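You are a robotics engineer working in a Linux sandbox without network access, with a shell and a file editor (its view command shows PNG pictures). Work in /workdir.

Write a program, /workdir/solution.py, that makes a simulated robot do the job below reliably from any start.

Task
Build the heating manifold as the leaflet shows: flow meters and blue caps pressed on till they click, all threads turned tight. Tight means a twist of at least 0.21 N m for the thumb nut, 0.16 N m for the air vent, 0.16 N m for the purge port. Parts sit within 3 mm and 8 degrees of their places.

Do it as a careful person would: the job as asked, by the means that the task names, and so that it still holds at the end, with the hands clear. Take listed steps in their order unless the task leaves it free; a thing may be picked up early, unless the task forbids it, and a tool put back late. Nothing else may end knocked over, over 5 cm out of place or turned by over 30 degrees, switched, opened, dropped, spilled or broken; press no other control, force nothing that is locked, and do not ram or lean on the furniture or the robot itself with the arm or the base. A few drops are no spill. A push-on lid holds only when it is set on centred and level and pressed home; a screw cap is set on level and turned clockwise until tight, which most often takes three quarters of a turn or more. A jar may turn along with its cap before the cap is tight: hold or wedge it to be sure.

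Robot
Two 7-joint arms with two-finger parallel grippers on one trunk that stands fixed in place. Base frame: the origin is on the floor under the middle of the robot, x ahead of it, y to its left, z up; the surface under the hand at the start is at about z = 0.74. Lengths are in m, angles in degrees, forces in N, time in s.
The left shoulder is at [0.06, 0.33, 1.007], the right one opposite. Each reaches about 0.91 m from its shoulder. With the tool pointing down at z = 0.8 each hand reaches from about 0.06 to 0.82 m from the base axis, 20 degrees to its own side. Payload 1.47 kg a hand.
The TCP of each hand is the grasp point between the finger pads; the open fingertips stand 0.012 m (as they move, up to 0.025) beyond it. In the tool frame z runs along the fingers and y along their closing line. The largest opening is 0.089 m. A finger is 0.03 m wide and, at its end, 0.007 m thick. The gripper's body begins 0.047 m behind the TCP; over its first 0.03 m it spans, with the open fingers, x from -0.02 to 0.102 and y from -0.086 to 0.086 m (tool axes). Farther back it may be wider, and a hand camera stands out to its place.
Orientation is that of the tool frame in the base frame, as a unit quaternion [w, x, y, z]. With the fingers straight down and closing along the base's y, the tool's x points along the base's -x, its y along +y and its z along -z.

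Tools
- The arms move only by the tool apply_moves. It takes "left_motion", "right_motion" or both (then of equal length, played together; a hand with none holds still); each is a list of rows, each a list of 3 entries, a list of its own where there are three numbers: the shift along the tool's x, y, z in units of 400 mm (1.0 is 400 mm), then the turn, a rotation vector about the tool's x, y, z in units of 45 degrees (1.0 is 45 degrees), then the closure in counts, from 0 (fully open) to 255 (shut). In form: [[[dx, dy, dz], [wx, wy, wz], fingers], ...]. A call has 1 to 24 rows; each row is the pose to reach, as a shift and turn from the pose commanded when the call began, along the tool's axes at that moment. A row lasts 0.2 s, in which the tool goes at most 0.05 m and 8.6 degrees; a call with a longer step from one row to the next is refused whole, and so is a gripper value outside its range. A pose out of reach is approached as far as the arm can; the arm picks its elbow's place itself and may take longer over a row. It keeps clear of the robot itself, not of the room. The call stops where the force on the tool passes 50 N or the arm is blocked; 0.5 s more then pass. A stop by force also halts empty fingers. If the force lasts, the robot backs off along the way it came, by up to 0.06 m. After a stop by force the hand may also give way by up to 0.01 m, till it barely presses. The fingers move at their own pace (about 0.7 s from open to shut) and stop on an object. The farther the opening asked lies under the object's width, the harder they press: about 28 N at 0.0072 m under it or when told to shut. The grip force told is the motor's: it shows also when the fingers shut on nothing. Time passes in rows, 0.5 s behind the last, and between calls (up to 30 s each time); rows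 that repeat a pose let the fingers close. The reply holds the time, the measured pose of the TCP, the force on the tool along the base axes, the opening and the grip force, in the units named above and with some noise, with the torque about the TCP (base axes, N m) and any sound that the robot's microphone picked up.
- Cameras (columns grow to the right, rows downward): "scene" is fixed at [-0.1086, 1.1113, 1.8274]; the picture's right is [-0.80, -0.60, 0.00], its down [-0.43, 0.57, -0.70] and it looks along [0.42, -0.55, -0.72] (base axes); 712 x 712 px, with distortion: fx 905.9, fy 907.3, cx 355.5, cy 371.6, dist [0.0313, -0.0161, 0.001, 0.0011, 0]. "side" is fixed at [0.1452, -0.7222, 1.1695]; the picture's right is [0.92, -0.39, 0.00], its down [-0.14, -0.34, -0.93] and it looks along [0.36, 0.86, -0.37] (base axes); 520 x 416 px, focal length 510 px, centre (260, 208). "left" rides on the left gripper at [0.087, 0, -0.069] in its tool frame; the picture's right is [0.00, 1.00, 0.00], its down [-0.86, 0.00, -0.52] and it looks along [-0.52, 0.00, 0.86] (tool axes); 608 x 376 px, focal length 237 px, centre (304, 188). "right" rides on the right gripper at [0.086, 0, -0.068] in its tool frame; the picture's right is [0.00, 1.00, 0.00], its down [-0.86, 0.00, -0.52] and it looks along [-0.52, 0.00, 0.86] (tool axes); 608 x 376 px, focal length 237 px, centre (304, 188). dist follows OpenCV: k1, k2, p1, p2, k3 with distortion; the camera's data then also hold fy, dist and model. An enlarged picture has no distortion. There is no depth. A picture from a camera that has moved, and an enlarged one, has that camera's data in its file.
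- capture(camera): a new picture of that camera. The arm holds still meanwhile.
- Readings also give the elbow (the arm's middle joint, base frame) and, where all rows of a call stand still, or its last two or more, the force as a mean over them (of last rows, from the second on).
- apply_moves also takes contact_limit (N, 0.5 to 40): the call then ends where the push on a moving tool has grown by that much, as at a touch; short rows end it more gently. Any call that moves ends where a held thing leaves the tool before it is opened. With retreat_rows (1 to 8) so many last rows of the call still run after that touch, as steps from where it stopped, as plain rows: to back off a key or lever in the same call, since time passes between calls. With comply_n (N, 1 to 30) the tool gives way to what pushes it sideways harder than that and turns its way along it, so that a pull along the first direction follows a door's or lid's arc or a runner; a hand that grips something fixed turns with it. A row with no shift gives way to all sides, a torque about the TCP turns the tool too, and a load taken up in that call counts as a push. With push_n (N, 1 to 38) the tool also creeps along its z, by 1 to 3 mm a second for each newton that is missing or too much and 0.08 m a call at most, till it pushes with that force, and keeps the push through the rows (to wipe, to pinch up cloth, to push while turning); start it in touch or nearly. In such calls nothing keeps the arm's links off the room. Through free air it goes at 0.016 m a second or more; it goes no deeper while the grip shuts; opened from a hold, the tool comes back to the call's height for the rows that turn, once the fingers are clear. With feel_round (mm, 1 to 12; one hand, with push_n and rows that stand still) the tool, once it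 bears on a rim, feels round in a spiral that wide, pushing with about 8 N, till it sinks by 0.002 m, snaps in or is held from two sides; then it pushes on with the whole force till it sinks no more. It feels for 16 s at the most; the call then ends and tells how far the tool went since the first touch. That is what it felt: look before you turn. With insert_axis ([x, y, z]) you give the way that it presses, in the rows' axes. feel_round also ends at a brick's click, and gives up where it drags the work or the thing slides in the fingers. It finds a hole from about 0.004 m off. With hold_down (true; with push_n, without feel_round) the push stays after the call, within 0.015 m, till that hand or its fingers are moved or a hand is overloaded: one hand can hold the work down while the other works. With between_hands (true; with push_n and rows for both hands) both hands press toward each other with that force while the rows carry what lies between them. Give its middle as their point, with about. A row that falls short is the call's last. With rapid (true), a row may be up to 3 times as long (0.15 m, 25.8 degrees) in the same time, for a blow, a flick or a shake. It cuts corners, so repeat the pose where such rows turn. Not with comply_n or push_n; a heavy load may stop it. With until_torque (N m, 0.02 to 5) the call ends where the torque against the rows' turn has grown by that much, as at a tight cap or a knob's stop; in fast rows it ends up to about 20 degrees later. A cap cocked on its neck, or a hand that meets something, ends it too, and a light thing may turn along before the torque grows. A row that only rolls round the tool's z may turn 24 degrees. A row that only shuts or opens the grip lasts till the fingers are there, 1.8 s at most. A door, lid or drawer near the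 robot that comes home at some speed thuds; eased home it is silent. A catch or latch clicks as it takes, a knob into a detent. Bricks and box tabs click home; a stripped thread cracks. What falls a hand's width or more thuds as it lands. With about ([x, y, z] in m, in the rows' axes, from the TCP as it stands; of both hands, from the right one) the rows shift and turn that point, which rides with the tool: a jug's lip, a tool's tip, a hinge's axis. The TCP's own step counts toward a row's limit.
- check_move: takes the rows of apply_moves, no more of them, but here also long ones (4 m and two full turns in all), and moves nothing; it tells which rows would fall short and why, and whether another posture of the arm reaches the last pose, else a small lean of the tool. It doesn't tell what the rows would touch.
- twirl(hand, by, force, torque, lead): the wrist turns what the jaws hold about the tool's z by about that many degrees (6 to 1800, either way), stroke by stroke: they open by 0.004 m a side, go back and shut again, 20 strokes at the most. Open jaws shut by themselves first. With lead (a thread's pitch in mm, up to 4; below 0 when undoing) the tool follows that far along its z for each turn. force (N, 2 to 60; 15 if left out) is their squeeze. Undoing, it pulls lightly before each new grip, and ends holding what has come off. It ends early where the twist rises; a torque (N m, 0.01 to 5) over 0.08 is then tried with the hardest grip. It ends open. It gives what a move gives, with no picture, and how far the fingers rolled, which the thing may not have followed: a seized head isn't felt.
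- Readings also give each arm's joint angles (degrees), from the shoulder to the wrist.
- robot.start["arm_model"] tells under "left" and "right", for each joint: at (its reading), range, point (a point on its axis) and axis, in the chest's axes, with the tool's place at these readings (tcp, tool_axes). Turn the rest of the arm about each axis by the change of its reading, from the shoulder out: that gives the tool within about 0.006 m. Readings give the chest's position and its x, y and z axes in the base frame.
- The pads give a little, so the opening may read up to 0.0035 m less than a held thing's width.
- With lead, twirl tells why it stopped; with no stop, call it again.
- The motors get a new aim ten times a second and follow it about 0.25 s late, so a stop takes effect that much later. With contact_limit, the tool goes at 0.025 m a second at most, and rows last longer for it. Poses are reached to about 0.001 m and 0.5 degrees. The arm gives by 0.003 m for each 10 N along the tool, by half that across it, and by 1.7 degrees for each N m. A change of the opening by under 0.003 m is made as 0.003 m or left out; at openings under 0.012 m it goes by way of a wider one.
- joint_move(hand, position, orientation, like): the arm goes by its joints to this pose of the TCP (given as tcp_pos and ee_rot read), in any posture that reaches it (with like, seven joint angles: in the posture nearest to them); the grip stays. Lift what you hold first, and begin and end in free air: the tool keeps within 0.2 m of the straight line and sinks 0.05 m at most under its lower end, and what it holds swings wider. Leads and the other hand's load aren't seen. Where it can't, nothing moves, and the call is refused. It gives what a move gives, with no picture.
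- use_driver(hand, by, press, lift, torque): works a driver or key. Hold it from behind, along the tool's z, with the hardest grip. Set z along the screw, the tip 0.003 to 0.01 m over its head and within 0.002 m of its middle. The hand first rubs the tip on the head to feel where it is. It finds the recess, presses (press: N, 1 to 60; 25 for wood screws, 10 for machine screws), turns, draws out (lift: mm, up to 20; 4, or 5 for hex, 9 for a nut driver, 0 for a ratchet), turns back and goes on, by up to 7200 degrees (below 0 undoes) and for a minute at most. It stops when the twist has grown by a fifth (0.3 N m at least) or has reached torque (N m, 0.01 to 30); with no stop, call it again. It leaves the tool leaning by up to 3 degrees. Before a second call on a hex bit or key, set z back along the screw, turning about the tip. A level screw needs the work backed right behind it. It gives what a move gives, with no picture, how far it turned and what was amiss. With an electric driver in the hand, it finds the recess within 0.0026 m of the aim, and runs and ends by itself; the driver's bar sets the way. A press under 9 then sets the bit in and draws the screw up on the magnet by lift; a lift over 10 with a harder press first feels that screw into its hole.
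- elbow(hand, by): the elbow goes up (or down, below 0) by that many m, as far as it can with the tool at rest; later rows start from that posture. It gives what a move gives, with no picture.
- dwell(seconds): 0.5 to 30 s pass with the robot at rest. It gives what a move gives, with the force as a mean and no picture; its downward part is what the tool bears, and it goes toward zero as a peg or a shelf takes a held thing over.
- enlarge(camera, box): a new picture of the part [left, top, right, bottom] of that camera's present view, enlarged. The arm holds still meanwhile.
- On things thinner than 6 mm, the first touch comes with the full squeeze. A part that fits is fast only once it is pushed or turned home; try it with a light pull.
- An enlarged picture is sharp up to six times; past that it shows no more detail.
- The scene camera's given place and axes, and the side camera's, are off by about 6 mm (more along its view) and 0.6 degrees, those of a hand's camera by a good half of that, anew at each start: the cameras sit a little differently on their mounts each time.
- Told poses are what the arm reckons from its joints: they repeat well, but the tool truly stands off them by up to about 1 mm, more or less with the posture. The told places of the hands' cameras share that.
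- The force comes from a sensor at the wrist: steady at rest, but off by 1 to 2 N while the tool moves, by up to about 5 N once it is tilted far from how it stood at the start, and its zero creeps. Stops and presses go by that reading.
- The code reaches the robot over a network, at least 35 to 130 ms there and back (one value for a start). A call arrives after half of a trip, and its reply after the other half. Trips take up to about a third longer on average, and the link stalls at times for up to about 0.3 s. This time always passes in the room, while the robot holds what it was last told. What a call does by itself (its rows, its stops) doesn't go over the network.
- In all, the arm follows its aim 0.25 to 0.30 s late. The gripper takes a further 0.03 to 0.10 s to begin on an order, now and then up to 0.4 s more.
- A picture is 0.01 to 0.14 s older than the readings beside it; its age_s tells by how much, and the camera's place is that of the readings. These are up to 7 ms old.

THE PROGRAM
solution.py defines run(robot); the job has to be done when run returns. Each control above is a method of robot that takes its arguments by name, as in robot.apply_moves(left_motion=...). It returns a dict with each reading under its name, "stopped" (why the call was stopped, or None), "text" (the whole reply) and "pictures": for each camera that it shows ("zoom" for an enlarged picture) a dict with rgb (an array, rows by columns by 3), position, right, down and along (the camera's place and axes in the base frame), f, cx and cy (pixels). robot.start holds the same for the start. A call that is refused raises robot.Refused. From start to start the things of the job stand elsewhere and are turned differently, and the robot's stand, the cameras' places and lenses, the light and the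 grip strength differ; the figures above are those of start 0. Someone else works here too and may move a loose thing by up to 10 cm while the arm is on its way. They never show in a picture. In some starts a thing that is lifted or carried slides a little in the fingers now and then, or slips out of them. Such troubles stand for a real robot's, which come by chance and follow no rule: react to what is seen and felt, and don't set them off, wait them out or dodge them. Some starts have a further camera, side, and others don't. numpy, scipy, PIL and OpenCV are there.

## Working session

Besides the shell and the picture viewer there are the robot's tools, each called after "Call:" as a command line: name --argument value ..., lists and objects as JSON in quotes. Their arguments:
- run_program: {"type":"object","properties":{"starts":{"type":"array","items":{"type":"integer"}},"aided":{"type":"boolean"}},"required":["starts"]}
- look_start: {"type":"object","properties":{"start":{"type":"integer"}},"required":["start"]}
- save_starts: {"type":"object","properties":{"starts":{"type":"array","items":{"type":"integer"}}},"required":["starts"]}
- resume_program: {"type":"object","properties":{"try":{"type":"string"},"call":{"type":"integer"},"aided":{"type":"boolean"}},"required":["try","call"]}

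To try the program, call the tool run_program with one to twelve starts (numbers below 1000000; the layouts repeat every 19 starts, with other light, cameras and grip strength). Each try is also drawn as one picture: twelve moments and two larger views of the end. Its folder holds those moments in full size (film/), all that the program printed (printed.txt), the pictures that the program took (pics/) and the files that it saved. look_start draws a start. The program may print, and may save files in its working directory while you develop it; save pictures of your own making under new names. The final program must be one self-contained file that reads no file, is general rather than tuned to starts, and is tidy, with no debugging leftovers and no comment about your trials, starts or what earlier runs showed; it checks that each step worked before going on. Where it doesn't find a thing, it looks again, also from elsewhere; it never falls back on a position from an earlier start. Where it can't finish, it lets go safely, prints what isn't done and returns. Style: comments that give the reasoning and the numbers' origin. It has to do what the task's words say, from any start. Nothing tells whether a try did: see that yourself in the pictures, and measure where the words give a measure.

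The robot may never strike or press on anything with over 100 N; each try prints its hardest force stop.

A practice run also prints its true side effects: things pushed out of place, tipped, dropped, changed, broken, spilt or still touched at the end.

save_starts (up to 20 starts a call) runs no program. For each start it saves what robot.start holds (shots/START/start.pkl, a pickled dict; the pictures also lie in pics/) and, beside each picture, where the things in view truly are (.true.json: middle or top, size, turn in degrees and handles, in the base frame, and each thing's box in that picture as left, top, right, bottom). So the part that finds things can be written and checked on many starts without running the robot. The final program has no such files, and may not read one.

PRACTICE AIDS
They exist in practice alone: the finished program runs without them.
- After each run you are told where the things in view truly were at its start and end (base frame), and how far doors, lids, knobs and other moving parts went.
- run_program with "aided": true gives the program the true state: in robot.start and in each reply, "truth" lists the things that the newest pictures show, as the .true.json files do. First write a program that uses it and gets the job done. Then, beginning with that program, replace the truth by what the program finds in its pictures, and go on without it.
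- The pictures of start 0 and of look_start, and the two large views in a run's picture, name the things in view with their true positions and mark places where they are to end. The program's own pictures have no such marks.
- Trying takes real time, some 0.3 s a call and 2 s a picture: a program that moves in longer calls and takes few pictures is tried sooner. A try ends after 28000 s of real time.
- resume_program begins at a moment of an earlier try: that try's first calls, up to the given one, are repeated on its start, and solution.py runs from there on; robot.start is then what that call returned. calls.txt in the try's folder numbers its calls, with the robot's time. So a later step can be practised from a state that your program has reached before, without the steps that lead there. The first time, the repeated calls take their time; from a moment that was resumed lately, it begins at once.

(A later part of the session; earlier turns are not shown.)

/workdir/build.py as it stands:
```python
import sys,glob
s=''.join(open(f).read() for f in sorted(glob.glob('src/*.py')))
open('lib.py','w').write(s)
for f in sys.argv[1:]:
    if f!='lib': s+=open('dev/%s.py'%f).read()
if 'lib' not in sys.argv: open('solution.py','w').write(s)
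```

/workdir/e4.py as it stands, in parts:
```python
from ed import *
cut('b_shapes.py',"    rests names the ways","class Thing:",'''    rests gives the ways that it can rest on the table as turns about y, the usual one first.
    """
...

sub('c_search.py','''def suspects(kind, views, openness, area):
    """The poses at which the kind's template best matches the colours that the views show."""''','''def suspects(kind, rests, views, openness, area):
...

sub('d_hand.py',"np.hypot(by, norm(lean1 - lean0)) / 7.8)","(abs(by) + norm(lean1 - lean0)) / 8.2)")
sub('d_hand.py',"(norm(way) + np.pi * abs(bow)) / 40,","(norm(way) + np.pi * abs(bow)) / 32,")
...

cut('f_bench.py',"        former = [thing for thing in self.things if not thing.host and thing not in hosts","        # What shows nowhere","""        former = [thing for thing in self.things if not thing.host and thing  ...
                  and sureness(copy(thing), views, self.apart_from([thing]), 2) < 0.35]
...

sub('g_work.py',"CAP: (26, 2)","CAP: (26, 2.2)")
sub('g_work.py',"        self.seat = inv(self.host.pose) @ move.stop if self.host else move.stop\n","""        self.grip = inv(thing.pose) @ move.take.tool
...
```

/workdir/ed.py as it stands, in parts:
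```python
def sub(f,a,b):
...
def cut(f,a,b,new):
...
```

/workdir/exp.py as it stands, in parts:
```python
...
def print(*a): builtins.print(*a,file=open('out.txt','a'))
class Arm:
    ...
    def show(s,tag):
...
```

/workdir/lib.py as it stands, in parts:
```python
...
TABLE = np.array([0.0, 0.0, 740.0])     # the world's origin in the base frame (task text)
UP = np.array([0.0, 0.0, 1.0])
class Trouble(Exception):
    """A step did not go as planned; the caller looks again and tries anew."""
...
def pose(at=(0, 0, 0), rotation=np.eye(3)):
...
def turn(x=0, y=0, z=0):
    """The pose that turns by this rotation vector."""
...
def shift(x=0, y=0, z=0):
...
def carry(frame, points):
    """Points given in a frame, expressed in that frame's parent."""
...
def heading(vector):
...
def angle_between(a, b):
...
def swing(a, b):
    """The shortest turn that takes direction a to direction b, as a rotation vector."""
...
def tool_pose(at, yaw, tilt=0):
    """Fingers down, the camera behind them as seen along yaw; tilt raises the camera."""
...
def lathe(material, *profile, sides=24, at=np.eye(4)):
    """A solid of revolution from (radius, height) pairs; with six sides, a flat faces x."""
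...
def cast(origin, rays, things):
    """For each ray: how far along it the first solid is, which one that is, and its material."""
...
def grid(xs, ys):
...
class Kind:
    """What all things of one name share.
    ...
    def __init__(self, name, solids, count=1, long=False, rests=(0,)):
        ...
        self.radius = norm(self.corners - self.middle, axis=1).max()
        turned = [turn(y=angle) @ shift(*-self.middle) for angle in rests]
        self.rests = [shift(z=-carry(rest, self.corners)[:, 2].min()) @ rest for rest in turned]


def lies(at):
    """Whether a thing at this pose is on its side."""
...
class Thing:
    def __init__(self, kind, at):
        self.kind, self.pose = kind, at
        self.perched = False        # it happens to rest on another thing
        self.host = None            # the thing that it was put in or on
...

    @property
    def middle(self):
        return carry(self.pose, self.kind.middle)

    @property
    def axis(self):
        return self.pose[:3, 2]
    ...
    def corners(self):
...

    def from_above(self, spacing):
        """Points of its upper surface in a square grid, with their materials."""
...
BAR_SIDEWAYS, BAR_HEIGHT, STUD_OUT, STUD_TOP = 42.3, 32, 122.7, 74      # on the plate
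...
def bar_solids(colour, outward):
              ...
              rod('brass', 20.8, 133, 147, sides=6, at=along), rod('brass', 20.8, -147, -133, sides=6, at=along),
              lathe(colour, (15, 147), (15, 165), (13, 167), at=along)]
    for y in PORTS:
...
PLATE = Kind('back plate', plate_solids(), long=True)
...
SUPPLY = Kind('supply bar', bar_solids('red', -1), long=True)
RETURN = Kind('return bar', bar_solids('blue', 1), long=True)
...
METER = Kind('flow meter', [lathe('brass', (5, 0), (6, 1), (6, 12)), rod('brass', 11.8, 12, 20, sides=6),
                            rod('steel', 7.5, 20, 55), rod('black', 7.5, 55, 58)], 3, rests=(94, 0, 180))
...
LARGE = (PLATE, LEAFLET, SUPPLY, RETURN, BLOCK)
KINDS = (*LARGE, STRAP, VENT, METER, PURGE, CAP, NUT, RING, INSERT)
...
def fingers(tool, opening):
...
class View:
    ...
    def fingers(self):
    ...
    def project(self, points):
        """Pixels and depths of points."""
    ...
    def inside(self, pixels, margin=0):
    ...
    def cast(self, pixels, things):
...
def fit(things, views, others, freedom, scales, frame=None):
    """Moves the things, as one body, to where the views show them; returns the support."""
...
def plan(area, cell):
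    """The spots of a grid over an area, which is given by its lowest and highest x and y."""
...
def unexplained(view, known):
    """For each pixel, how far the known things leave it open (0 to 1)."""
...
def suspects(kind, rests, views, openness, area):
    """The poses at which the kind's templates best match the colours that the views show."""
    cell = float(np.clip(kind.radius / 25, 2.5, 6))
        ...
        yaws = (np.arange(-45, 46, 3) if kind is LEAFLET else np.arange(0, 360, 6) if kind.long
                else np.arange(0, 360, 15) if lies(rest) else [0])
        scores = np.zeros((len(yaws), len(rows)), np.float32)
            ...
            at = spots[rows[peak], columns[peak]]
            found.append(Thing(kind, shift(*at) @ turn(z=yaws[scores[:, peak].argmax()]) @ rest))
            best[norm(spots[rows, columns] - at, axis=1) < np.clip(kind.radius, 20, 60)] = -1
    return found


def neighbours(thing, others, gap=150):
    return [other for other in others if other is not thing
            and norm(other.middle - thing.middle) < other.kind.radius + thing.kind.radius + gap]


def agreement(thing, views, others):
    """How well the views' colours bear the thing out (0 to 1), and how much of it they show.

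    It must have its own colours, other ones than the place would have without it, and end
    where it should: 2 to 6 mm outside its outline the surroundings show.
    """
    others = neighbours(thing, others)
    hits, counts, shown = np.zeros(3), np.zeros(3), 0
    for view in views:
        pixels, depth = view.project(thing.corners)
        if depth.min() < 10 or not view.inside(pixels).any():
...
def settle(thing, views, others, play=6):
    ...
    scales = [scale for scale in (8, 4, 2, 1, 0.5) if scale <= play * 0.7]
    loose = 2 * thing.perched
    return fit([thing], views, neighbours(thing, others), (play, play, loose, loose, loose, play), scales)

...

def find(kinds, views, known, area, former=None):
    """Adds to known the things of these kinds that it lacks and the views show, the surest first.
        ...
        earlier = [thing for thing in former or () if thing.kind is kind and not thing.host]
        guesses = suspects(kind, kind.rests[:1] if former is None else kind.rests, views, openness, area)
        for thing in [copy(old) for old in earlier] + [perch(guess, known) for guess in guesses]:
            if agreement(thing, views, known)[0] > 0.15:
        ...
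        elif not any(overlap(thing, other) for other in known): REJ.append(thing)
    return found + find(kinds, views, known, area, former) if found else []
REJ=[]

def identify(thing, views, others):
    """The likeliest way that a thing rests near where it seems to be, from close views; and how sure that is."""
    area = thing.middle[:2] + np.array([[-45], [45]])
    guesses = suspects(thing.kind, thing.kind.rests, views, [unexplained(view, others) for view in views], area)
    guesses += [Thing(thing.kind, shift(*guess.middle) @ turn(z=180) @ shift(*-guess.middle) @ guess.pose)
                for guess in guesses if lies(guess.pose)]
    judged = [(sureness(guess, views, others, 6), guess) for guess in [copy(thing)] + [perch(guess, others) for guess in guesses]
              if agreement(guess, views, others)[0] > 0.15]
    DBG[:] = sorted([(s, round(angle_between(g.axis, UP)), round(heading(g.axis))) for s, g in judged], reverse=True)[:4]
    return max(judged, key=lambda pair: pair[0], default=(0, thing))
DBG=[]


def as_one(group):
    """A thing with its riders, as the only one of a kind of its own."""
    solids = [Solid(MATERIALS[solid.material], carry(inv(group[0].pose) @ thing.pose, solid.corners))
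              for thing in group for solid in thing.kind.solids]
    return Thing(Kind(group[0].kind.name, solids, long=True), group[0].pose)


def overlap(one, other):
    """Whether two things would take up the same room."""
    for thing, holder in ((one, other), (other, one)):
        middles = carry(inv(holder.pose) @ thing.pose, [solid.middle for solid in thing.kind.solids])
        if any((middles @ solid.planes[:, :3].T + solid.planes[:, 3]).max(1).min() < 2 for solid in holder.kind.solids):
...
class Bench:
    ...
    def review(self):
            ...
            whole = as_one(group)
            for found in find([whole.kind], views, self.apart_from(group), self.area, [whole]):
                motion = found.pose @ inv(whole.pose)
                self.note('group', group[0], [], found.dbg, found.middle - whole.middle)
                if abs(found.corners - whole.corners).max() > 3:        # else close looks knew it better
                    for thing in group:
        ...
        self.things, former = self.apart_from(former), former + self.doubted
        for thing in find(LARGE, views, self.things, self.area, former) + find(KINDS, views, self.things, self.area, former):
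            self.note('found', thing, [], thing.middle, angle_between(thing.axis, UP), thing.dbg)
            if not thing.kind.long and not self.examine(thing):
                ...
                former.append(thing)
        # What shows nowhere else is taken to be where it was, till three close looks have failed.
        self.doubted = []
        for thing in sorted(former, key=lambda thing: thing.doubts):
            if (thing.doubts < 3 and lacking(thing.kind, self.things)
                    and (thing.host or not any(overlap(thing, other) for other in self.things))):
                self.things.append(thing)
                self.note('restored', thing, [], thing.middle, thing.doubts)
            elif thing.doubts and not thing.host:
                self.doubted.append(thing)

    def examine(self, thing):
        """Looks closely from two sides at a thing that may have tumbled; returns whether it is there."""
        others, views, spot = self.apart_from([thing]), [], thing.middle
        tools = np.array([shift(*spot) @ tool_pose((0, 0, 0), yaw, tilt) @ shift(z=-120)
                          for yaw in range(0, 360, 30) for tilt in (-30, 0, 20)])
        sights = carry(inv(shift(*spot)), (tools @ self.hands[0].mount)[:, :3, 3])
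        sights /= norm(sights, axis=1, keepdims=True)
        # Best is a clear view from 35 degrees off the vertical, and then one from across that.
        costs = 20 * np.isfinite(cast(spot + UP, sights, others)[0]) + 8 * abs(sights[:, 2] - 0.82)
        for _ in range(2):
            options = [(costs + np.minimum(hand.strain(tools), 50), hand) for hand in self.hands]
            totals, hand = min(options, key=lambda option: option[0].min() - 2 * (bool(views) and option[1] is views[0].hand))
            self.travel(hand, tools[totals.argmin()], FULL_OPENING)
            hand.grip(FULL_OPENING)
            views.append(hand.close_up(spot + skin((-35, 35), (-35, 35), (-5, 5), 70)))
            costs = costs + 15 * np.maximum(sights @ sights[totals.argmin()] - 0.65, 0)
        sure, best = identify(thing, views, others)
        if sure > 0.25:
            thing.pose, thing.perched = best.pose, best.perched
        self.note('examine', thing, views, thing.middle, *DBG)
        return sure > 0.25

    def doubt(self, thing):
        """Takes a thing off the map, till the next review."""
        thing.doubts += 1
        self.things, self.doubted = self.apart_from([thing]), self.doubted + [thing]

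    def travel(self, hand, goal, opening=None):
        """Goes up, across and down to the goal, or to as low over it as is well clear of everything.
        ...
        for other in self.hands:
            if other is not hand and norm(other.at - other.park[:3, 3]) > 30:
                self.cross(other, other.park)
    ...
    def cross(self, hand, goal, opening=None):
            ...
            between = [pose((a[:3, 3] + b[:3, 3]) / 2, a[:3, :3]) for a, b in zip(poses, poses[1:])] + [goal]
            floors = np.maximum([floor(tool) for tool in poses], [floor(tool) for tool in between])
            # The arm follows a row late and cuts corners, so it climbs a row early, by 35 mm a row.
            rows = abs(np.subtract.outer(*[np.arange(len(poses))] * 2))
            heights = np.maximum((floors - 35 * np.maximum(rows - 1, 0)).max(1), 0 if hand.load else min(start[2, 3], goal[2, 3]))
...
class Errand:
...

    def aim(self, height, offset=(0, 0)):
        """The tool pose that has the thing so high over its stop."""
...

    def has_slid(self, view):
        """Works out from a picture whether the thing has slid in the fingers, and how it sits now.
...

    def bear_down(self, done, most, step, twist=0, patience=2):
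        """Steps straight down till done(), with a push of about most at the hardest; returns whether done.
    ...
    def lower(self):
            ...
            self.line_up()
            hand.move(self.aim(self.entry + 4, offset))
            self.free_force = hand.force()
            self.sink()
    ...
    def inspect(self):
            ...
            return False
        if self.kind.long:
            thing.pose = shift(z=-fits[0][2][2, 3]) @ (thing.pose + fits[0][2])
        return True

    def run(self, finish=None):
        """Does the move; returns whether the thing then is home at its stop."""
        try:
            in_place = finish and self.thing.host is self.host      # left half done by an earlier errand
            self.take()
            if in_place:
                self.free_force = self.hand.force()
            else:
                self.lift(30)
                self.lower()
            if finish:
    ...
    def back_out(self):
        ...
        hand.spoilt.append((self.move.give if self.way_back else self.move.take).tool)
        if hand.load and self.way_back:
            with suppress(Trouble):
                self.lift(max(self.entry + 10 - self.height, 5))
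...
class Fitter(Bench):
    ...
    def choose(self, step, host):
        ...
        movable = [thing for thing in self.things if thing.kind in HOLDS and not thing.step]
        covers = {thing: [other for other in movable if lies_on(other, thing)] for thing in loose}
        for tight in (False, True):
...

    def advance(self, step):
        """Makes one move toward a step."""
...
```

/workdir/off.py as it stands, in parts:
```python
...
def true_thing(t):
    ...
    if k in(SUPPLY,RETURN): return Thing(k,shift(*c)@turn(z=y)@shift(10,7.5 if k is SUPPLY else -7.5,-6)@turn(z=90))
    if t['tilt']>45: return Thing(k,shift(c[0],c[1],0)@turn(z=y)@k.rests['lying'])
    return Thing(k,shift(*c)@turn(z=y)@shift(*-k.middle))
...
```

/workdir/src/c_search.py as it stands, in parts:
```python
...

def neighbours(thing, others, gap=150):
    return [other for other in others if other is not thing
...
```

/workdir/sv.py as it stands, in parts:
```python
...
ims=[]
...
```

View /workdir/v/b.png

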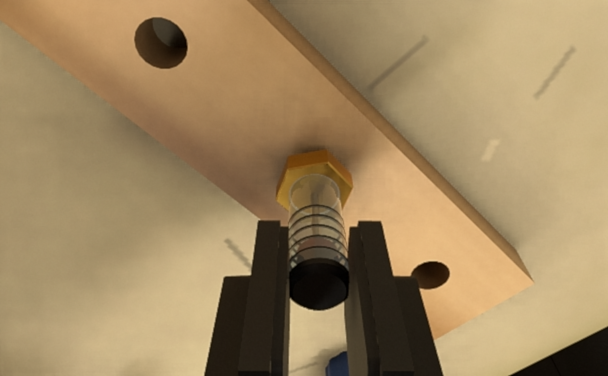

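```bash
cd /workdir
for r in runs/02[1-7]_start*; do grep -H -B2 -E "left the tool|slipped" $r/out.txt 2>/dev/null | grep -v heard | sed 's/runs.//; s/.out.txt//' | cut -c1-150 ; done | grep -v "^--" | head -70
```

```text
026_start28-265 plan meter left [470.  673.6   9.6] 8.45 wooden block [445.2 579.6] [45, -49] 15
026_start28-268 look meter n038 0.76 (0.88 1.00) [-0.1  0.4 -0. ] TRUE [-0.3 -0.   0.5] tilt 94/94
026_start28:274 TROUBLE  the flow meter slipped out of the left hand
026_start28-393 plan meter left [504.4 -89.1  34.9] 10.01 supply bar [497.3 251. ] [0, 0] 15
026_start28-400 look meter n059 0.42 (0.49 0.99) [-0.5 -0.6 -0. ] TRUE [ 0.2 -1.3 -0.1] tilt 0/0
026_start28:405   stopped apply_moves stopped in row 9 (left hand): the held thing left the tool; the commanded pose is now the measured one
026_start28:407 TROUBLE  the flow meter slipped out of the left hand
026_start31-131 plan nut left [734.  211.4   7. ] 4.41 back plate [570.5 389. ] [0, 0] 29.40
026_start31-134 look nut n023 0.77 (0.90 1.00) [-0.6  0.4  0. ] TRUE [-0.4  0.1  0. ] tilt 0/0
026_start31:140 TROUBLE  the thumb nut slipped out of the left hand
026_start31-474 plan ring left [630.1 659.9   6. ] 7.51 supply bar [543.6 242.1] [0, 0] 25.40
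026_start31-477 look ring n071 0.76 (0.90 1.00) [ 0.1 -0.  -0. ] TRUE [-0.  -0.2  0. ] tilt 0/0
026_start31:482   stopped apply_moves stopped in row 11 (left hand): the held thing left the tool; the commanded pose is now the measured one
026_start31:484 TROUBLE  the lock ring slipped out of the left hand
026_start37-555 plan ring left [815.3 596.1   6.1] 5.68 None [730. 310.] [35, 35] 25.40
026_start37-558 look ring n090 0.74 (0.90 1.00) [-0.7  0.1  0. ] TRUE [0.3 0.2 0.3] tilt 0/0
026_start37:563   stopped apply_moves stopped in row 20 (left hand): the held thing left the tool; the commanded pose is now the measured one
026_start37:565 TROUBLE  the lock ring slipped out of the left hand
026_start7-192 plan nut left [578.2 327.5   7. ] 4.07 back plate [405.4 110.7] [0, 0] 29.40
026_start7-195 look nut n034 0.77 (0.90 1.00) [ 0.4 -0.8  0. ] TRUE [ 0.2 -0.5  0. ] tilt 0/0
026_start7:200   stopped apply_moves stopped in row 4 (left hand): the held thing left the tool; the commanded pose is now the measured one
026_start7:202 TROUBLE  the thumb nut slipped out of the left hand
027_start28-372 plan meter left [504.6 -89.5  35. ] 10.00 supply bar [498.  250.4] [0, 0] 15.00
027_start28-378 look meter n048 0.42 (0.49 0.99) [-0.2 -0.8 -0. ] TRUE [ 0.2 -0.7  0. ] tilt 0/0
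027_start28:383   stopped apply_moves stopped in row 15 (left hand): the held thing left the tool; the commanded pose is now the measured one
027_start28:385 TROUBLE  the flow meter slipped out of the left hand
027_start7-603 plan insert left [573.7 152.8  14. ] 4.24 return bar [458.5 260.3] [0, 0] 18.80
027_start7-606 look insert n085 0.74 (0.86 1.00) [-0.3  0.1 -0. ] TRUE [ 0.3 -1.2 -0. ] tilt 0/0
027_start7:612 TROUBLE  the valve insert slipped out of the left hand
027_start7-812 plan port right [ 257.6 -262.2   13. ] 9.48 wooden block [474.4 -91.2] [-35, 55] 30.00
027_start7-816 look port n111 0.52 (0.66 1.00) [-0.6  0.   0. ]
027_start7:822 TROUBLE  the purge port slipped out of the right hand
```

```bash
cd /workdir && python3 sv.py 027_start28 -72 -73 72 73
```

```text
(no output)
```

View /workdir/v/a.png

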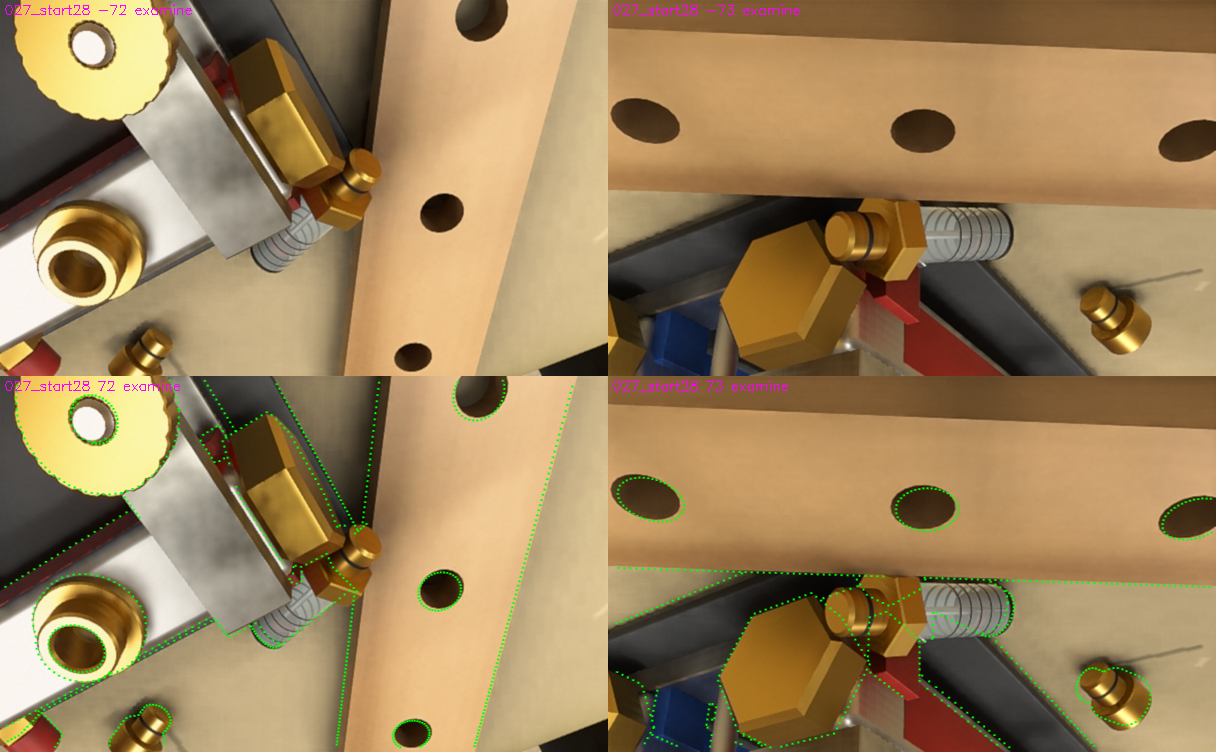

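```bash
cd /workdir && cat ed.py && cat > t34.py <<'EOF'
# bar offsets from truth at the end of aided runs
from off import *
for r in sorted(glob.glob('runs/02[67]_start*')):
    T={}
    for f in sorted(glob.glob(r+'/n*.pkl'))[-25:]:
        d=pickle.load(open(f,'rb')); tr=d['truth']
        if not tr: continue
        for t in (tr['things'] if isinstance(tr,dict) else tr): T[t['name']]=t
    p=T['back plate']; P=shift(*np.array(p['centre'])*1000)@turn(z=p['yaw']+90)
    print(r,p['yaw'],*[carry(inv(P),np.array(T[n]['centre'])*1000) for n in('supply bar','return bar')],T['supply bar']['size'],T['supply bar']['centre'])
EOF
python3 t34.py
```

```text
def sub(f,a,b):
    f='src/'+f if not f.startswith(('src/','dev/','./')) else f
    s=open(f).read(); assert s.count(a)==1,(f,s.count(a),a); open(f,'w').write(s.replace(a,b))
def cut(f,a,b,new):
    "replace from a up to (not including) b"
    f='src/'+f if not f.startswith(('src/','dev/','./')) else f
    s=open(f).read(); assert s.count(a)==1,(f,s.count(a),a); i=s.index(a); j=len(s) if b is None else s.index(b,i+1); open(f,'w').write(s[:i]+new+s[j:])
runs/026_start0 -90.0 [-49.  10.   1.] [50. 10.  1.] [0.314, 0.057, 0.048] [0.403, 0.283, 0.778]
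runs/026_start1 -94.0 [-49.79   9.55   1.  ] [49.53  8.48  1.  ] [0.314, 0.057, 0.048] [0.355, 0.184, 0.778]
runs/026_start21 -90.0 [-50.   8.   1.] [50.  9.  1.] [0.314, 0.057, 0.048] [0.43, 0.1, 0.778]
runs/026_start28 -89.0 [-49.85   8.87   1.  ] [50.17  9.13  1.  ] [0.314, 0.057, 0.048] [0.489, 0.28, 0.778]
runs/026_start29 -90.0 [-50.   8.   1.] [50.  9.  1.] [0.314, 0.057, 0.048] [0.407, 0.166, 0.778]
runs/026_start3 -90.0 [-50.  10.   1.] [50. 10.  1.] [0.314, 0.057, 0.048] [0.365, 0.155, 0.778]
runs/026_start31 -84.0 [-50.41   8.31   1.  ] [50.09  7.81  1.  ] [0.314, 0.057, 0.048] [0.532, 0.271, 0.778]
runs/026_start32 -89.0 [-49.85   8.87   1.  ] [50.15  8.13  1.  ] [0.314, 0.057, 0.048] [0.478, 0.294, 0.778]
runs/026_start37 -89.0 [-48.85   8.85   1.  ] [50.17  9.13  1.  ] [0.314, 0.057, 0.048] [0.501, 0.262, 0.778]
runs/026_start7 -94.0 [-49.72   8.55   1.  ] [49.53  8.48  1.  ] [0.314, 0.057, 0.048] [0.365, 0.246, 0.778]
runs/027_start1 -73.0 [-49.44  16.16   3.  ] [49.6  15.16  3.  ] [0.314, 0.057, 0.048] [0.309, 0.089, 0.78]
runs/027_start28 -89.0 [-48.85   8.85   1.  ] [50.15  8.13  1.  ] [0.314, 0.057, 0.048] [0.49, 0.28, 0.778]
runs/027_start7 -94.0 [-49.72   8.55   1.  ] [50.46  9.54  1.  ] [0.314, 0.057, 0.048] [0.365, 0.246, 0.778]
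```

```bash
cd /workdir && python3 -c "
import json,glob
d=json.load(open(glob.glob('shots/0/pics/*scene.true.json')[0])); print({k:v for k,v in d.items() if k!='things'}); print(d['things'][0]); print(d['things'][1])"; grep -h -E "look bar|inspect bar" runs/02[67]_*/out.txt | sed 's/.*bar n/n/' | awk '{print $0}' | grep -o "TRUE.*" | head -50 | paste - - - - | cut -c1-200
```

```text
{'time_s': 0.0}
{'name': 'back plate', 'centre': [0.452, 0.273, 0.777], 'size': [0.3, 0.15, 0.074], 'yaw': -90.0, 'tilt': 0, 'foot_top_z': [0.74, 0.814], 'box': [306, 317, 488, 471]}
{'name': 'supply bar', 'centre': [0.451, 0.473, 0.764], 'size': [0.314, 0.057, 0.048], 'yaw': 0.0, 'tilt': 0, 'foot_top_z': [0.74, 0.788], 'box': [234, 408, 413, 528]}
TRUE [ 1.  -0.9  0. ] tilt 0/0	TRUE [ 0.8 -0.1 -0.2] tilt 0/0	TRUE [ 1.8 -0.2  0. ] tilt 0/0	TRUE [-0.2 -0.3 -0.5] tilt 0/0
TRUE [1.1 0.4 0. ] tilt 0/0	TRUE [ 0.5 -0.3  0.2] tilt 0/0	TRUE [0.7 0.8 0. ] tilt 0/0	TRUE [ 1.2 -0.1 -0.2] tilt 0/0
TRUE [ 1.8 -0.2  0. ] tilt 0/0	TRUE [ 1.8 -0.3  0.3] tilt 0/0	TRUE [ 1.6 -0.1  0. ] tilt 0/0	TRUE [ 1.2 -0.5 -0.2] tilt 0/0
TRUE [ 1.1 -1.1  0. ] tilt 0/0	TRUE [ 0.9 -0.5  0.6] tilt 0/0	TRUE [ 0.8 -0.1  0. ] tilt 0/0	TRUE [ 0.3 -0.1  0.3] tilt 0/0
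TRUE [1.3 0.3 0. ] tilt 0/0	TRUE [1.5 0.2 0.8] tilt 0/0	TRUE [0.1 1.8 0. ] tilt 0/0	TRUE [ 1.6 -0.1  0.4] tilt 0/0
TRUE [ 1.4 -0.8  0. ] tilt 0/0	TRUE [ 0.4 -0.4  0.5] tilt 0/0	TRUE [ 1.6 -0.1  0. ] tilt 0/0	TRUE [ 0.5 -1.1 -0.2] tilt 0/0
TRUE [ 1.3 -0.3  0. ] tilt 0/0	TRUE [1.  0.2 0.9] tilt 0/0	TRUE [ 0.9 -0.1  0. ] tilt 0/0	TRUE [ 1.1 -0.1  0.4] tilt 0/0
TRUE [ 0.8 -0.4  0. ] tilt 0/0	TRUE [0.7 0.1 0.4] tilt 0/0	TRUE [1.7 0.4 0. ] tilt 0/0	TRUE [ 1.3 -0.1  0.2] tilt 0/0
TRUE [1.2 0.6 0. ] tilt 0/0	TRUE [ 0.6 -0.1  0.6] tilt 0/0	TRUE [0.8 0.2 0. ] tilt 0/0	TRUE [ 1.2 -0.6  0.1] tilt 0/0
TRUE [ 0.9 -0.7  0. ] tilt 0/0	TRUE [0.1 0.9 0.7] tilt 0/0	TRUE [ 1.2 -0.8  0. ] tilt 0/0	TRUE [0.3 0.3 0.3] tilt 0/0
TRUE [1.2 0.5 0. ] tilt 0/0	TRUE [ 1.3 -0.1  0. ] tilt 0/0	TRUE [1.4 0.2 0. ] tilt 0/0	TRUE [ 1.9 -0.2 -1.2] tilt 1/0
TRUE [0.9 1.  0.2] tilt 0/0	TRUE [1.3 0.6 0. ] tilt 0/0	TRUE [ 1.4 -0.4 -0.3] tilt 1/0	TRUE [ 1.2 -1.   0. ] tilt 0/0
TRUE [ 0.6 -0.2  0.4] tilt 0/0	TRUE [ 1.1 -0.2  0. ] tilt 0/0		
```

```bash
cd /workdir && cat > t35.py <<'EOF'
from off import *
res=[]
for r in sorted(glob.glob('runs/026_start*')):
    V=[note(r[5:],n)[0] for n in range(3,11)]
    K=note(r[5:],11)[1]
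    for b in K:
        if b.kind not in(SUPPLY,RETURN): continue
        vs=[v for v in V if v.inside(v.project(b.corners)[0]).mean()>.9]
        for v in vs:
            S=b.kind.solids; parts=[[2],[3],[4]]+[[5+3*i,6+3*i,7+3*i] for i in range(4)]
            b=copy(b); settle(b,[v],[t for t in K if t.kind is not b.kind],2); row=[]
            for p in parts:
                t=Thing(Kind('x',[S[i] for i in p]),b.pose); o=Thing(Kind('y',[s for i,s in enumerate(S) if i not in p]),b.pose)
                fit([t],[v],[o],(0.01,2,0.01,0.01,0.01,0.01),(1,.5,.3),pose(t.corners.mean(0),b.pose[:3,:3]))
                row.append((inv(b.pose)@t.pose)[1,3])
            res.append(row)
res=np.array(res); print(len(res),'hex+ hex- cap ports',res.mean(0),res.std(0))
EOF
python3 t35.py
```

```text
31 hex+ hex- cap ports [ 0.13  0.01 -1.03  0.21  0.11 -0.04 -0.2 ] [0.32 0.49 0.44 0.12 0.09 0.08 0.17]
```

```bash
cd /workdir && cat > e5.py <<'EOF'
from ed import *
sub('b_shapes.py',"lathe(colour, (15, 147), (15, 165), (13, 167), at=along)","lathe(colour, (15, 147), (15, 164), (13, 166), at=along)")
cut('b_shapes.py',"    def from_above(self, spacing):","PORTS =",'''    def surface(self, spacing, side=UP):
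        """Points of its upper or lower surface in a square grid, with their materials."""
        low, high = self.corners.min(0), self.corners.max(0)
        spots = grid(*(np.arange(low[i] + (high[i] - low[i]) % spacing / 2, high[i], spacing) for i in (0, 1)))
        eye = self.middle + side * 1e5
        rays = np.c_[spots, np.zeros(len(spots))] - eye
        reach, _, material = cast(eye, rays, [self])
        seen = np.isfinite(reach)
        return eye + rays[seen] * reach[seen, None], material[seen]


''')
import re,glob
for f in glob.glob('src/*.py')+glob.glob('t*.py'):
    s=open(f).read()
    if 'from_above' in s: open(f,'w').write(s.replace('from_above','surface'))
sub('b_shapes.py',"self.perched = False        # it happens to rest on another thing","self.perched = False        # it happens to rest or lean on another thing")

# leaning things
cut('c_search.py',"def identify(","def as_one(",'''def identify(thing, views, others):
    """The likeliest way that a thing rests near where it seems to be, from close views; and how sure that is.

    Beside or on other things it may also lean at any angle, which views from two sides can tell.
    """
    area = thing.middle[:2] + np.array([[-45], [45]])
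    guesses = suspects(thing.kind, thing.kind.rests, views, [unexplained(view, others) for view in views], area)
    guesses += [Thing(thing.kind, shift(*guess.middle) @ turn(z=180) @ shift(*-guess.middle) @ guess.pose)
                for guess in guesses if lies(guess.pose)]
    judged = [(sureness(guess, views, others, 6), guess) for guess in [copy(thing)] + [perch(guess, others) for guess in guesses]
              if agreement(guess, views, others)[0] > 0.15]
    for _, guess in sorted(judged, key=lambda pair: -pair[0])[:4]:
        if Ground(neighbours(guess, others)).over(guess.corners * (1, 1, 0), 4) < 0:
            leaning = Thing(thing.kind, guess.pose)
            fit([leaning], views, neighbours(leaning, others), (5, 5, 5, 15, 15, 15), (4, 3, 2, 2, 1))
            leaning.perched = True
            sure = 0.9 * sureness(leaning, views, others, 2)
            judged.append((sure * (leaning.corners[:, 2].min() > -2), leaning))
    DBG[:] = sorted([(s, round(angle_between(g.axis, UP)), round(heading(g.axis)), g.perched) for s, g in judged], reverse=True)[:4]
    return max(judged, key=lambda pair: pair[0], default=(0, thing))
DBG=[]


''')

cut('f_bench.py',"        # What shows nowhere else is","    def doubt(",'''        # What shows nowhere else is taken to be where it was, till three close looks have failed.
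        self.doubted = []
        for thing in sorted(former, key=lambda thing: thing.doubts):
            if (thing.doubts < 3 and lacking(thing.kind, self.things)
                    and (thing.host or thing.perched or not any(overlap(thing, other) for other in self.things))):
                self.things.append(thing)
                self.note('restored', thing, [], thing.middle, thing.doubts)
            elif not thing.host and (thing.doubts or lacking(thing.kind, self.things)):
                self.doubted.append(thing)

    def peer(self, spot, others, count):
        """Close views of a spot that the others do not hide, from different sides."""
        tools = np.array([shift(*spot) @ tool_pose((0, 0, 0), yaw, tilt) @ shift(z=-120)
                          for yaw in range(0, 360, 30) for tilt in (-30, 0, 20)])
        sights = carry(inv(shift(*spot)), (tools @ self.hands[0].mount)[:, :3, 3])
        sights /= norm(sights, axis=1, keepdims=True)
        # Best is a clear view from 35 degrees off the vertical, and then one from across that.
        costs, views = 20 * np.isfinite(cast(spot + UP, sights, others)[0]) + 8 * abs(sights[:, 2] - 0.82), []
        for _ in range(count):
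            options = [(costs + np.minimum(hand.strain(tools), 50) + 2 * hand.parked, hand) for hand in self.hands]
            totals, hand = min(options, key=lambda option: option[0].min())
            self.travel(hand, tools[totals.argmin()], FULL_OPENING)
            hand.grip(FULL_OPENING)
            views.append(hand.close_up(spot + skin((-35, 35), (-35, 35), (-5, 5), 70)))
            costs = costs + 15 * np.maximum(sights @ sights[totals.argmin()] - 0.65, 0)
        return views

    def examine(self, thing):
        """Looks closely from two sides at a thing that may have tumbled; returns whether it is there."""
        others = self.apart_from([thing])
        views = self.peer(thing.middle, others, 2)
        sure, best = identify(thing, views, others)
        if sure > 0.25:
            thing.pose, thing.perched = best.pose, best.perched
        self.note('examine', thing, views, thing.middle, *DBG)
        return sure > 0.25

''')
sub('f_bench.py',"if other is not hand and norm(other.at - other.park[:3, 3]) > 30:","if other is not hand and not other.parked:")
sub('d_hand.py','''    @property
    def opening(self):''','''    @property
    def parked(self):
        return norm(self.at - self.park[:3, 3]) < 30

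    @property
    def opening(self):''')
sub('f_bench.py',"            floors = np.maximum([floor(tool) for tool in poses], [floor(tool) for tool in between])\n",
"            floors = np.maximum([floor(tool) for tool in poses], [floor(tool) for tool in between])\n            floors[0] = max(floors[0], start[2, 3])\n")

cut('g_work.py',"    def has_slid(self, view):","    def bear_down(",'''    def slide(self, view):
        """Works out from a picture how far the thing has slid in the fingers, and how it sits now.

        One picture does not tell a shift along its line of sight, but a thing slides the way
        that its weight pulls: down, or what was down when it was taken.  For slides under
        2 mm the grasp tells its place better than the picture does.
        """
        hand, thing, fits = self.hand, self.thing, []
        earlier = -hand.pose[:3, :3] @ self.move.take.tool[2, :3]
        for way, by in product([-UP] + [earlier] * int(earlier[2] > -0.8), np.arange(0, max(self.held_depth, 10), 3)):
            guess = Thing(self.kind, shift(*way * by) @ thing.pose)
            frame = shift(*hand.at) @ turn(*swing(UP, way))
            support = fit([guess], [view], self.others, (0.15, 0.15, 2, 0.2, 0.2, 0.2), (2, 1, 0.5), frame)
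            by = (guess.middle - thing.middle) @ way
            score = support * agreement(guess, [view], self.others)[0] * (1 - 0.015 * min(abs(by), 10) - 0.1 * (by < -2))
            fits.append((score, support, by, way))
        _, support, by, way = max(fits, key=lambda entry: entry[0])
        self.note('hold', [view], support, by, way[2], *['%.1f:%.2f' % (entry[2], entry[0]) for entry in sorted(fits, key=lambda e: -e[0])[:4]])
        if support < 0.45 and self.host:
            raise self.trouble('sits badly in the fingers')
        if support < 0.45 or by < 1.8:
            return 0
        thing.pose = shift(*way * by) @ thing.pose
        hand.in_hand = inv(hand.pose) @ thing.pose
        return by

    def pick_up(self):
        """Lifts the thing so high that it cannot slide back into a hole, and looks whether it has come along."""
        hand, resting = self.hand, self.thing.corners
        self.lift(30 if self.kind.long else max(self.held_depth + 14, 30))
        try:
            if self.slide(hand.close_up(np.vstack([self.thing.corners, resting]), 2.2)) > 7:
                raise self.trouble('has slid too far in the fingers')
        except Trouble:
            hand.move(self.way_back.move.give.tool, contact_limit=3)
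            self.way_back.let_go()
            raise

    def line_up(self):
        """One picture shows the thing in the fingers and its place just under it."""
        hand = self.hand
        for _ in range(4):
            hand.move(self.aim(self.entry + 8), contact_limit=8)
            view = hand.close_up(np.vstack([self.thing.corners, carry(self.stop, self.kind.corners)]), 2.2)
            was = self.stop
            if not self.slide(view):
                support = self.bench.refit(self.host, [view]) if self.host else 1
                self.note('line', [], support, (inv(hand.pose) @ (self.stop - was))[:3, 3])
                if support < 0.45:
                    raise Trouble(f'the {self.host.kind.name} is not where it was')
                if norm((self.stop - was)[:3, 3]) < 2.5:
                    return
        raise self.trouble('does not keep still over its place')

''')
sub('g_work.py','''    def aim(self, height''','''    @property
    def held_depth(self):
        """How far the thing can sink before it has left the fingers."""
        return self.thing.corners[:, 2].max() - lowest_tip(self.hand.pose, self.hand.opening)

    def aim(self, height''')
sub('g_work.py',"            hand.move(self.aim(self.entry + 4, offset))\n","            hand.move(self.aim(self.entry + 4, offset), contact_limit=8)\n")
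sub('g_work.py',"                self.lift(30)\n","                self.pick_up()\n")
sub('g_work.py','''        if self.kind.long:
            thing.pose = shift(z=-fits[0][2][2, 3]) @ (thing.pose + fits[0][2])
        return True
''','''        if self.kind.long:
            thing.pose = shift(z=-fits[0][2][2, 3]) @ (thing.pose + fits[0][2])
        return self.kind not in (SUPPLY, RETURN) or self.centred()

    def centred(self):
        """The clips do not hold a bar lengthwise, so it is measured against the plate at one end."""
        bar, views = self.thing, self.bench.peer(carry(self.host.pose, (self.seat[0, 3], STUD_OUT, 50)), [], 1)
        on_plate = [thing for thing in self.bench.group(self.host) if thing is not bar]
        fit(on_plate, views, self.bench.apart_from(on_plate), (0.3, 3, 0.1, 0.01, 0.01, 0.05), (4, 2, 1, 0.5), self.host.pose)
        fit([bar], views, self.others, (0.3, 3, 0.1, 0.01, 0.01, 0.05), (4, 2, 1, 0.5), bar.pose)
        self.note('centred', views, (inv(self.stop) @ bar.pose)[:3, 3])
        return abs((inv(self.stop) @ bar.pose)[1, 3]) < 2
''')
sub('g_work.py','''        if hand.load and self.way_back:
            with suppress(Trouble):''','''        if hand.load and self.way_back:
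            with suppress(Trouble):''')
cut('g_work.py',"        covers = {thing:","    def advance(",'''        underside = Thing(step.kind, seat).surface(3, -UP)[0]
        # First to go aside is what is in the part's place, and what rests unsurely on something else.
        in_the_way = [thing for thing in neighbours(host, movable, 0) if not thing.host and Ground([thing]).over(underside, 4) < 2]
        in_the_way += [thing for thing in movable if thing.perched and any(thing is part or lies_on(thing, part) for part in loose)]
        for thing, tight in product(in_the_way, (False, True)):
            if move := self.planner(thing, tight).aside():
                return thing, move
        for tight in (False, True):
            _, move, thing = min([(*self.planner(thing, tight).toward(host, seat), thing) for thing in loose], key=lambda plan: plan[0])
            if move:
                return thing, move
            # None can be got there as it lies.  It goes to where there is more room, or what is beside it does.
            for thing in loose:
                beside = (other for other in neighbours(thing, movable, 40)
                          if self.planner(thing, tight, other).takes(thing.pose))
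                for other in chain([thing], beside):
                    if move := self.planner(other, tight).aside():
                        return other, move
        raise Trouble(f'there is no way to get at the {step.kind.name}')

''')
sub('off.py' if 0 else './off.py',"k.rests['lying']","[r for r in k.rests if lies(r)][0]")
EOF
python3 e5.py && cat > t36.py <<'EOF'
from off import *
import lib
# leaning meter
for ns in((72,73),(61,62),(59,60)):
    v,K,t,d=note('027_start28',ns[0]); v2=note('027_start28',ns[1])[0]
    t0=time.time(); s,b=identify(t,[v,v2],[k for k in K if k is not t]); print(b.kind.name,s,b.middle,angle_between(b.axis,UP),lib.DBG,time.time()-t0)
    print([ (x['centre'],x['tilt']) for x in d['truth']['things'] if x['name']==t.kind.name])
# slid meter
v,K,t,d=note('027_start28',48)
j=json.load(open('runs/028_start28/pics/430_zoom.json')); print(j)
EOF
python3 t36.py
```

```text
flow meter 0.3904446041830274 [460.77 137.66   9.57] 93.99999997419586 [(np.float64(0.3904446041830274), 94, 103, False), (np.float64(0.3649443249326794), 102, 110, True), (np.float64(0.1561625929324704), 175, 167, True), (np.float64(0.0), 133, 175, True)] 0.5510537624359131Traceback (most recent call last):
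  File "/workdir/t36.py", line 7, in <module>
    print([ (x['centre'],x['tilt']) for x in d['truth']['things'] if x['name']==t.kind.name])
                                             ~~~~~~~~~~^^^^^^^^^^
TypeError: list indices must be integers or slices, not str
```

```bash
cd /workdir && cat > e6.py <<'EOF'
from ed import *
sub('b_shapes.py','''        turned = [turn(y=angle) @ shift(*-self.middle) for angle in rests]
        self.rests = [shift(z=-carry(rest, self.corners)[:, 2].min()) @ rest for rest in turned]
''','''        self.rests = [self.tipped(angle) for angle in rests]

    def tipped(self, angle, height=0):
        """The pose with the middle over the origin, turned about y, and the lowest point at a height."""
        turned = turn(y=angle) @ shift(*-self.middle)
        return shift(z=height - carry(turned, self.corners)[:, 2].min()) @ turned
''')
sub('c_search.py','''    """The poses at which the kind's templates best match the colours that the views show."""''',
'''    """The poses at which the kind's templates match the colours that the views show, the best first."""''')
sub('c_search.py',"else np.arange(0, 360, 15) if lies(rest) else [0])","else np.arange(0, 360, 15) if abs(rest[2, 2]) < 0.99 else [0])")
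sub('c_search.py','''            found.append(Thing(kind, shift(*at) @ turn(z=yaws[scores[:, peak].argmax()]) @ rest))
''','''            found.append((best[peak], shift(*at) @ turn(z=yaws[scores[:, peak].argmax()]) @ rest))
''')
sub('c_search.py','''< np.clip(kind.radius, 20, 60)] = -1
    return found
''','''< np.clip(kind.radius, 20, 60)] = -1
    return [Thing(kind, at) for _, at in sorted(found, key=lambda pair: -pair[0])]


def resting(kind, rests, views, openness, area, others):
    """Suspects that rest in these ways, on the table or flat on a long thing."""
    return [perch(guess, others) for guess in suspects(kind, rests, views, openness, area)]


def leaning(kind, views, openness, area, others):
    """Suspects that are caught on or against other things, at any angle and up to the ports' height."""
    rests = [kind.tipped(angle, height) for angle in np.linspace(0, 180, 9) for height in (0, 6, 13, 20, 30, 40, 48, 55, 62)]
    ground, guesses = Ground(others), []
    for guess in suspects(kind, rests, views, openness, area):
        if len(guesses) < 10 and ground.over(guess.corners, 4) < 4 and ground.over(guess.corners * (1, 1, 0), 4) < 0:
            guess.perched = True
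            guesses.append(guess)
    return guesses
''')
sub('c_search.py','''    loose = 2 * thing.perched
    return fit([thing], views, neighbours(thing, others), (play, play, loose, loose, loose, play), scales)''',
'''    loose = play * thing.perched
    return fit([thing], views, neighbours(thing, others), (play, play, loose / 2, loose * 1.5, loose * 1.5, play), scales)''')
sub('c_search.py','''def find(kinds, views, known, area, former=None):''','''def find(kinds, views, known, area, former=None, caught=False):''')
sub('c_search.py','''        guesses = suspects(kind, kind.rests[:1] if former is None else kind.rests, views, openness, area)
        for thing in [copy(old) for old in earlier] + [perch(guess, known) for guess in guesses]:''',
'''        guesses = (leaning(kind, views, openness, area, known) if caught else
                   resting(kind, kind.rests[:1] if former is None else kind.rests, views, openness, area, known))
        for thing in [copy(old) for old in earlier] + guesses:''')
sub('c_search.py',"    return found + find(kinds, views, known, area, former) if found else []","    return found + find(kinds, views, known, area, former, caught) if found else []")
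cut('c_search.py',"    area = thing.middle[:2] + np.array([[-45], [45]])","    DBG[:]",'''    kind, area = thing.kind, thing.middle[:2] + np.array([[-45], [45]])
    openness = [unexplained(view, others) for view in views]
    guesses = resting(kind, kind.rests, views, openness, area, others)
    guesses += [Thing(kind, shift(*guess.middle) @ turn(z=180) @ shift(*-guess.middle) @ guess.pose)
                for guess in guesses if lies(guess.pose)]
    guesses += [copy(thing)] + ([] if kind.long else leaning(kind, views, openness, area, others))
    # With more freedom a wrong pose fits a little better, too.
    judged = [(sureness(guess, views, others, 6) * (1 - 0.1 * guess.perched), guess) for guess in guesses
              if agreement(guess, views, others)[0] > 0.15]
''')
sub('f_bench.py','''        for thing in find(LARGE, views, self.things, self.area, former) + find(KINDS, views, self.things, self.area, former):
''','''        found = find(LARGE, views, self.things, self.area, former) + find(KINDS, views, self.things, self.area, former)
        for plate in self.all(PLATE):
            area = plate.middle[:2] + np.array([[-200], [200]])
            found += find([kind for kind in KINDS if not kind.long], views, self.things, area, former, caught=True)
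        for thing in found:
''')
sub('f_bench.py','''            for found in find([whole.kind], views, self.apart_from(group), self.area, [whole]):
                motion = found.pose @ inv(whole.pose)
                self.note('group', group[0], [], found.dbg, found.middle - whole.middle)
                if abs(found.corners - whole.corners).max() > 3:''','''            for seen in find([whole.kind], views, self.apart_from(group), self.area, [whole]):
                motion = seen.pose @ inv(whole.pose)
                self.note('group', group[0], [], seen.dbg, seen.middle - whole.middle)
                if abs(seen.corners - whole.corners).max() > 3:''')
EOF
python3 e6.py && cat > t36.py <<'EOF'
from off import *
import lib
def dbg(): return ' '.join('(%.2f %d %d %d)'%x for x in lib.DBG)
for run,ns in(('027_start28',(72,73)),('027_start28',(61,62)),('027_start28',(59,60)),('027_start28',(57,58)),('027_start7',(120,121))):
    v,K,t,d=note(run,ns[0]); v2=note(run,ns[1])[0]
    t0=time.time(); s,b=identify(t,[v,v2],[k for k in K if k is not t]); print(b.kind.name,'%.2f'%s,b.middle,dbg(),'%.1fs'%(time.time()-t0))
    print('   ',[ (x['centre'],x['tilt']) for x in d['truth'] if x['name']==t.kind.name and norm(np.array(x['centre'])*1000-TABLE-b.middle)<40])
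for n0 in (49,82):
    V=[note('027_start28',n)[0] for n in range(n0,n0+8)]; K=note('027_start28',63 if n0==49 else n0)[1]
    K=[k for k in K if not(k.kind is METER and k.middle[2]>70 and k.middle[1]<260)]
    print(sum(k.kind is METER for k in K))
    t0=time.time(); lib.REJ[:]=[]; F=find([METER],V,K,K[0].middle[:2]+np.array([[-200],[200]]) if K[0].kind is PLATE else [k for k in K if k.kind is PLATE][0].middle[:2]+np.array([[-200],[200]]),[],True)
    print([(f.middle,f.dbg,angle_between(f.axis,UP)) for f in F],[(f.middle,round(f.dbg,2)) for f in lib.REJ[:3]],time.time()-t0)
EOF
python3 t36.py
```

```text
flow meter 0.39 [460.77 137.66   9.57] (0.39 94 103 0) (0.20 170 156 1) (0.19 174 144 1) (0.15 168 -133 1) 1.2s
    [([0.464, 0.142, 0.757], 112)]
valve insert 0.56 [437.13 233.12   9.32] (0.56 90 114 0) (0.56 90 114 0) (0.29 90 -72 0) (0.09 163 -42 1) 0.8s
    [([0.437, 0.234, 0.75], 73)]
valve insert 0.68 [657.17  94.06   9.32] (0.68 90 84 0) (0.67 90 84 0) (0.32 90 -111 0) 0.7s
    [([0.658, 0.095, 0.75], 90)]
valve cap 0.69 [353.24  15.72  15.52] (0.69 0 61 0) (0.69 0 56 0) (0.41 180 -131 0) (0.35 90 -26 0) 0.8s
    []
purge port 0.55 [ 248.38 -245.65   12.99] (0.55 90 -4 0) (0.55 90 -4 0) (0.14 90 -176 0) (0.06 0 39 0) 0.9s
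    []
2
[(array([463.55, 142.03,  18.46]), np.float64(0.5472135513904564), np.float64(112.12359768479419))] [] 3.905369758605957
2
[(array([463.73, 141.49,  18.6 ]), np.float64(0.547561401538855), np.float64(112.63281462633839))] [] 3.824331760406494
```

```bash
cd /workdir && cat > e7.py <<'EOF'
from ed import *
cut('c_search.py',"    ground, guesses = Ground(others), []","def neighbours(",'''    ground, guesses, angles = Ground(others), [], Counter()
    for guess in suspects(kind, rests, views, openness, area):
        angle = round(angle_between(guess.axis, UP))
        if angles[angle] < 2 and ground.over(guess.corners, 4) < 4 and ground.over(guess.corners * (1, 1, 0), 4) < 0:
            guess.perched = True
            guesses.append(guess)
            angles[angle] += 1
    return guesses


''')
cut('c_search.py',"    guesses += [Thing(kind, shift(*guess.middle) @ turn(z=180)","    # With more freedom",'''    guesses += [] if kind.long else leaning(kind, views, openness, area, others)
    for guess in [copy(guess) for guess in guesses if lies(guess.pose)]:        # end for end
        guess.pose = shift(*guess.middle) @ turn(*180 * np.cross(guess.axis, UP) / norm(guess.axis[:2])) @ shift(*-guess.middle) @ guess.pose
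        guesses.append(guess)
    guesses.append(copy(thing))
''')
EOF
python3 e7.py && python3 t36.py
```

```text
flow meter 0.39 [460.77 137.66   9.57] (0.39 94 103 0) (0.15 157 -174 1) (0.14 167 -164 1) (0.13 166 -161 1) 0.9s
    [([0.464, 0.142, 0.757], 112)]
valve insert 0.56 [437.13 233.12   9.32] (0.56 90 114 0) (0.56 90 114 0) (0.29 90 -72 0) (0.09 163 -42 1) 0.8s
    [([0.437, 0.234, 0.75], 73)]
valve insert 0.68 [657.17  94.06   9.32] (0.68 90 84 0) (0.67 90 84 0) (0.32 90 -111 0) 0.7s
    [([0.658, 0.095, 0.75], 90)]
valve cap 0.69 [353.24  15.72  15.52] (0.69 0 61 0) (0.69 0 56 0) (0.41 180 -131 0) (0.35 90 -26 0) 0.8s
    []
purge port 0.55 [ 248.38 -245.65   12.99] (0.55 90 -4 0) (0.55 90 -4 0) (0.14 90 -176 0) (0.06 0 39 0) 1.0s
    []
2
[(array([463.55, 142.03,  18.46]), np.float64(0.5472135513904564), np.float64(112.12359768479419))] [] 3.8099992275238037
2
[(array([463.73, 141.49,  18.6 ]), np.float64(0.547561401538855), np.float64(112.63281462633839))] [] 3.7272584438323975
```

```bash
cd /workdir && cat > t37.py <<'EOF'
from off import *
import lib
run='027_start28'
V=[note(run,n)[0] for n in range(82,90)]; K=note(run,82)[1]
F=find([METER],V,K,np.array([(300,0),(700,400)]),[],True)[0]
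v,K,t,d=note(run,72); v2=note(run,73)[0]; O=[k for k in K if k is not t]; views=[v,v2]
print(agreement(F,views,O),sureness(copy(F),views,O,6),agreement(t,views,O))
op=[unexplained(x,O) for x in views]; area=t.middle[:2]+np.array([[-45],[45]])
for g in leaning(METER,views,op,area,O): print(g.middle,round(angle_between(g.axis,UP)),round(heading(g.axis)),np.round(agreement(g,views,O),2))
print(heading(F.axis))
cv2.imwrite('v/a.png',np.vstack([np.hstack([overlay(x,[F],O) for x in views]),np.hstack([np.dstack([o*255]*3) for o in op])]))
EOF
python3 t37.py
```

```text
(np.float64(0.6858998266096143), np.float64(1.7876689233003917)) 0.6201415477848284 (np.float64(0.5383711838055418), np.float64(1.151763974376391))
[483.67 122.69  35.  ] 180 0 [0.43 1.79]
[481.17 122.69  29.  ] 180 0 [0.43 1.66]
113.96538168263491[ WARN:0@5.062] global loadsave.cpp:1063 imwrite_ Unsupported depth image for selected encoder is fallbacked to CV_8U.
```

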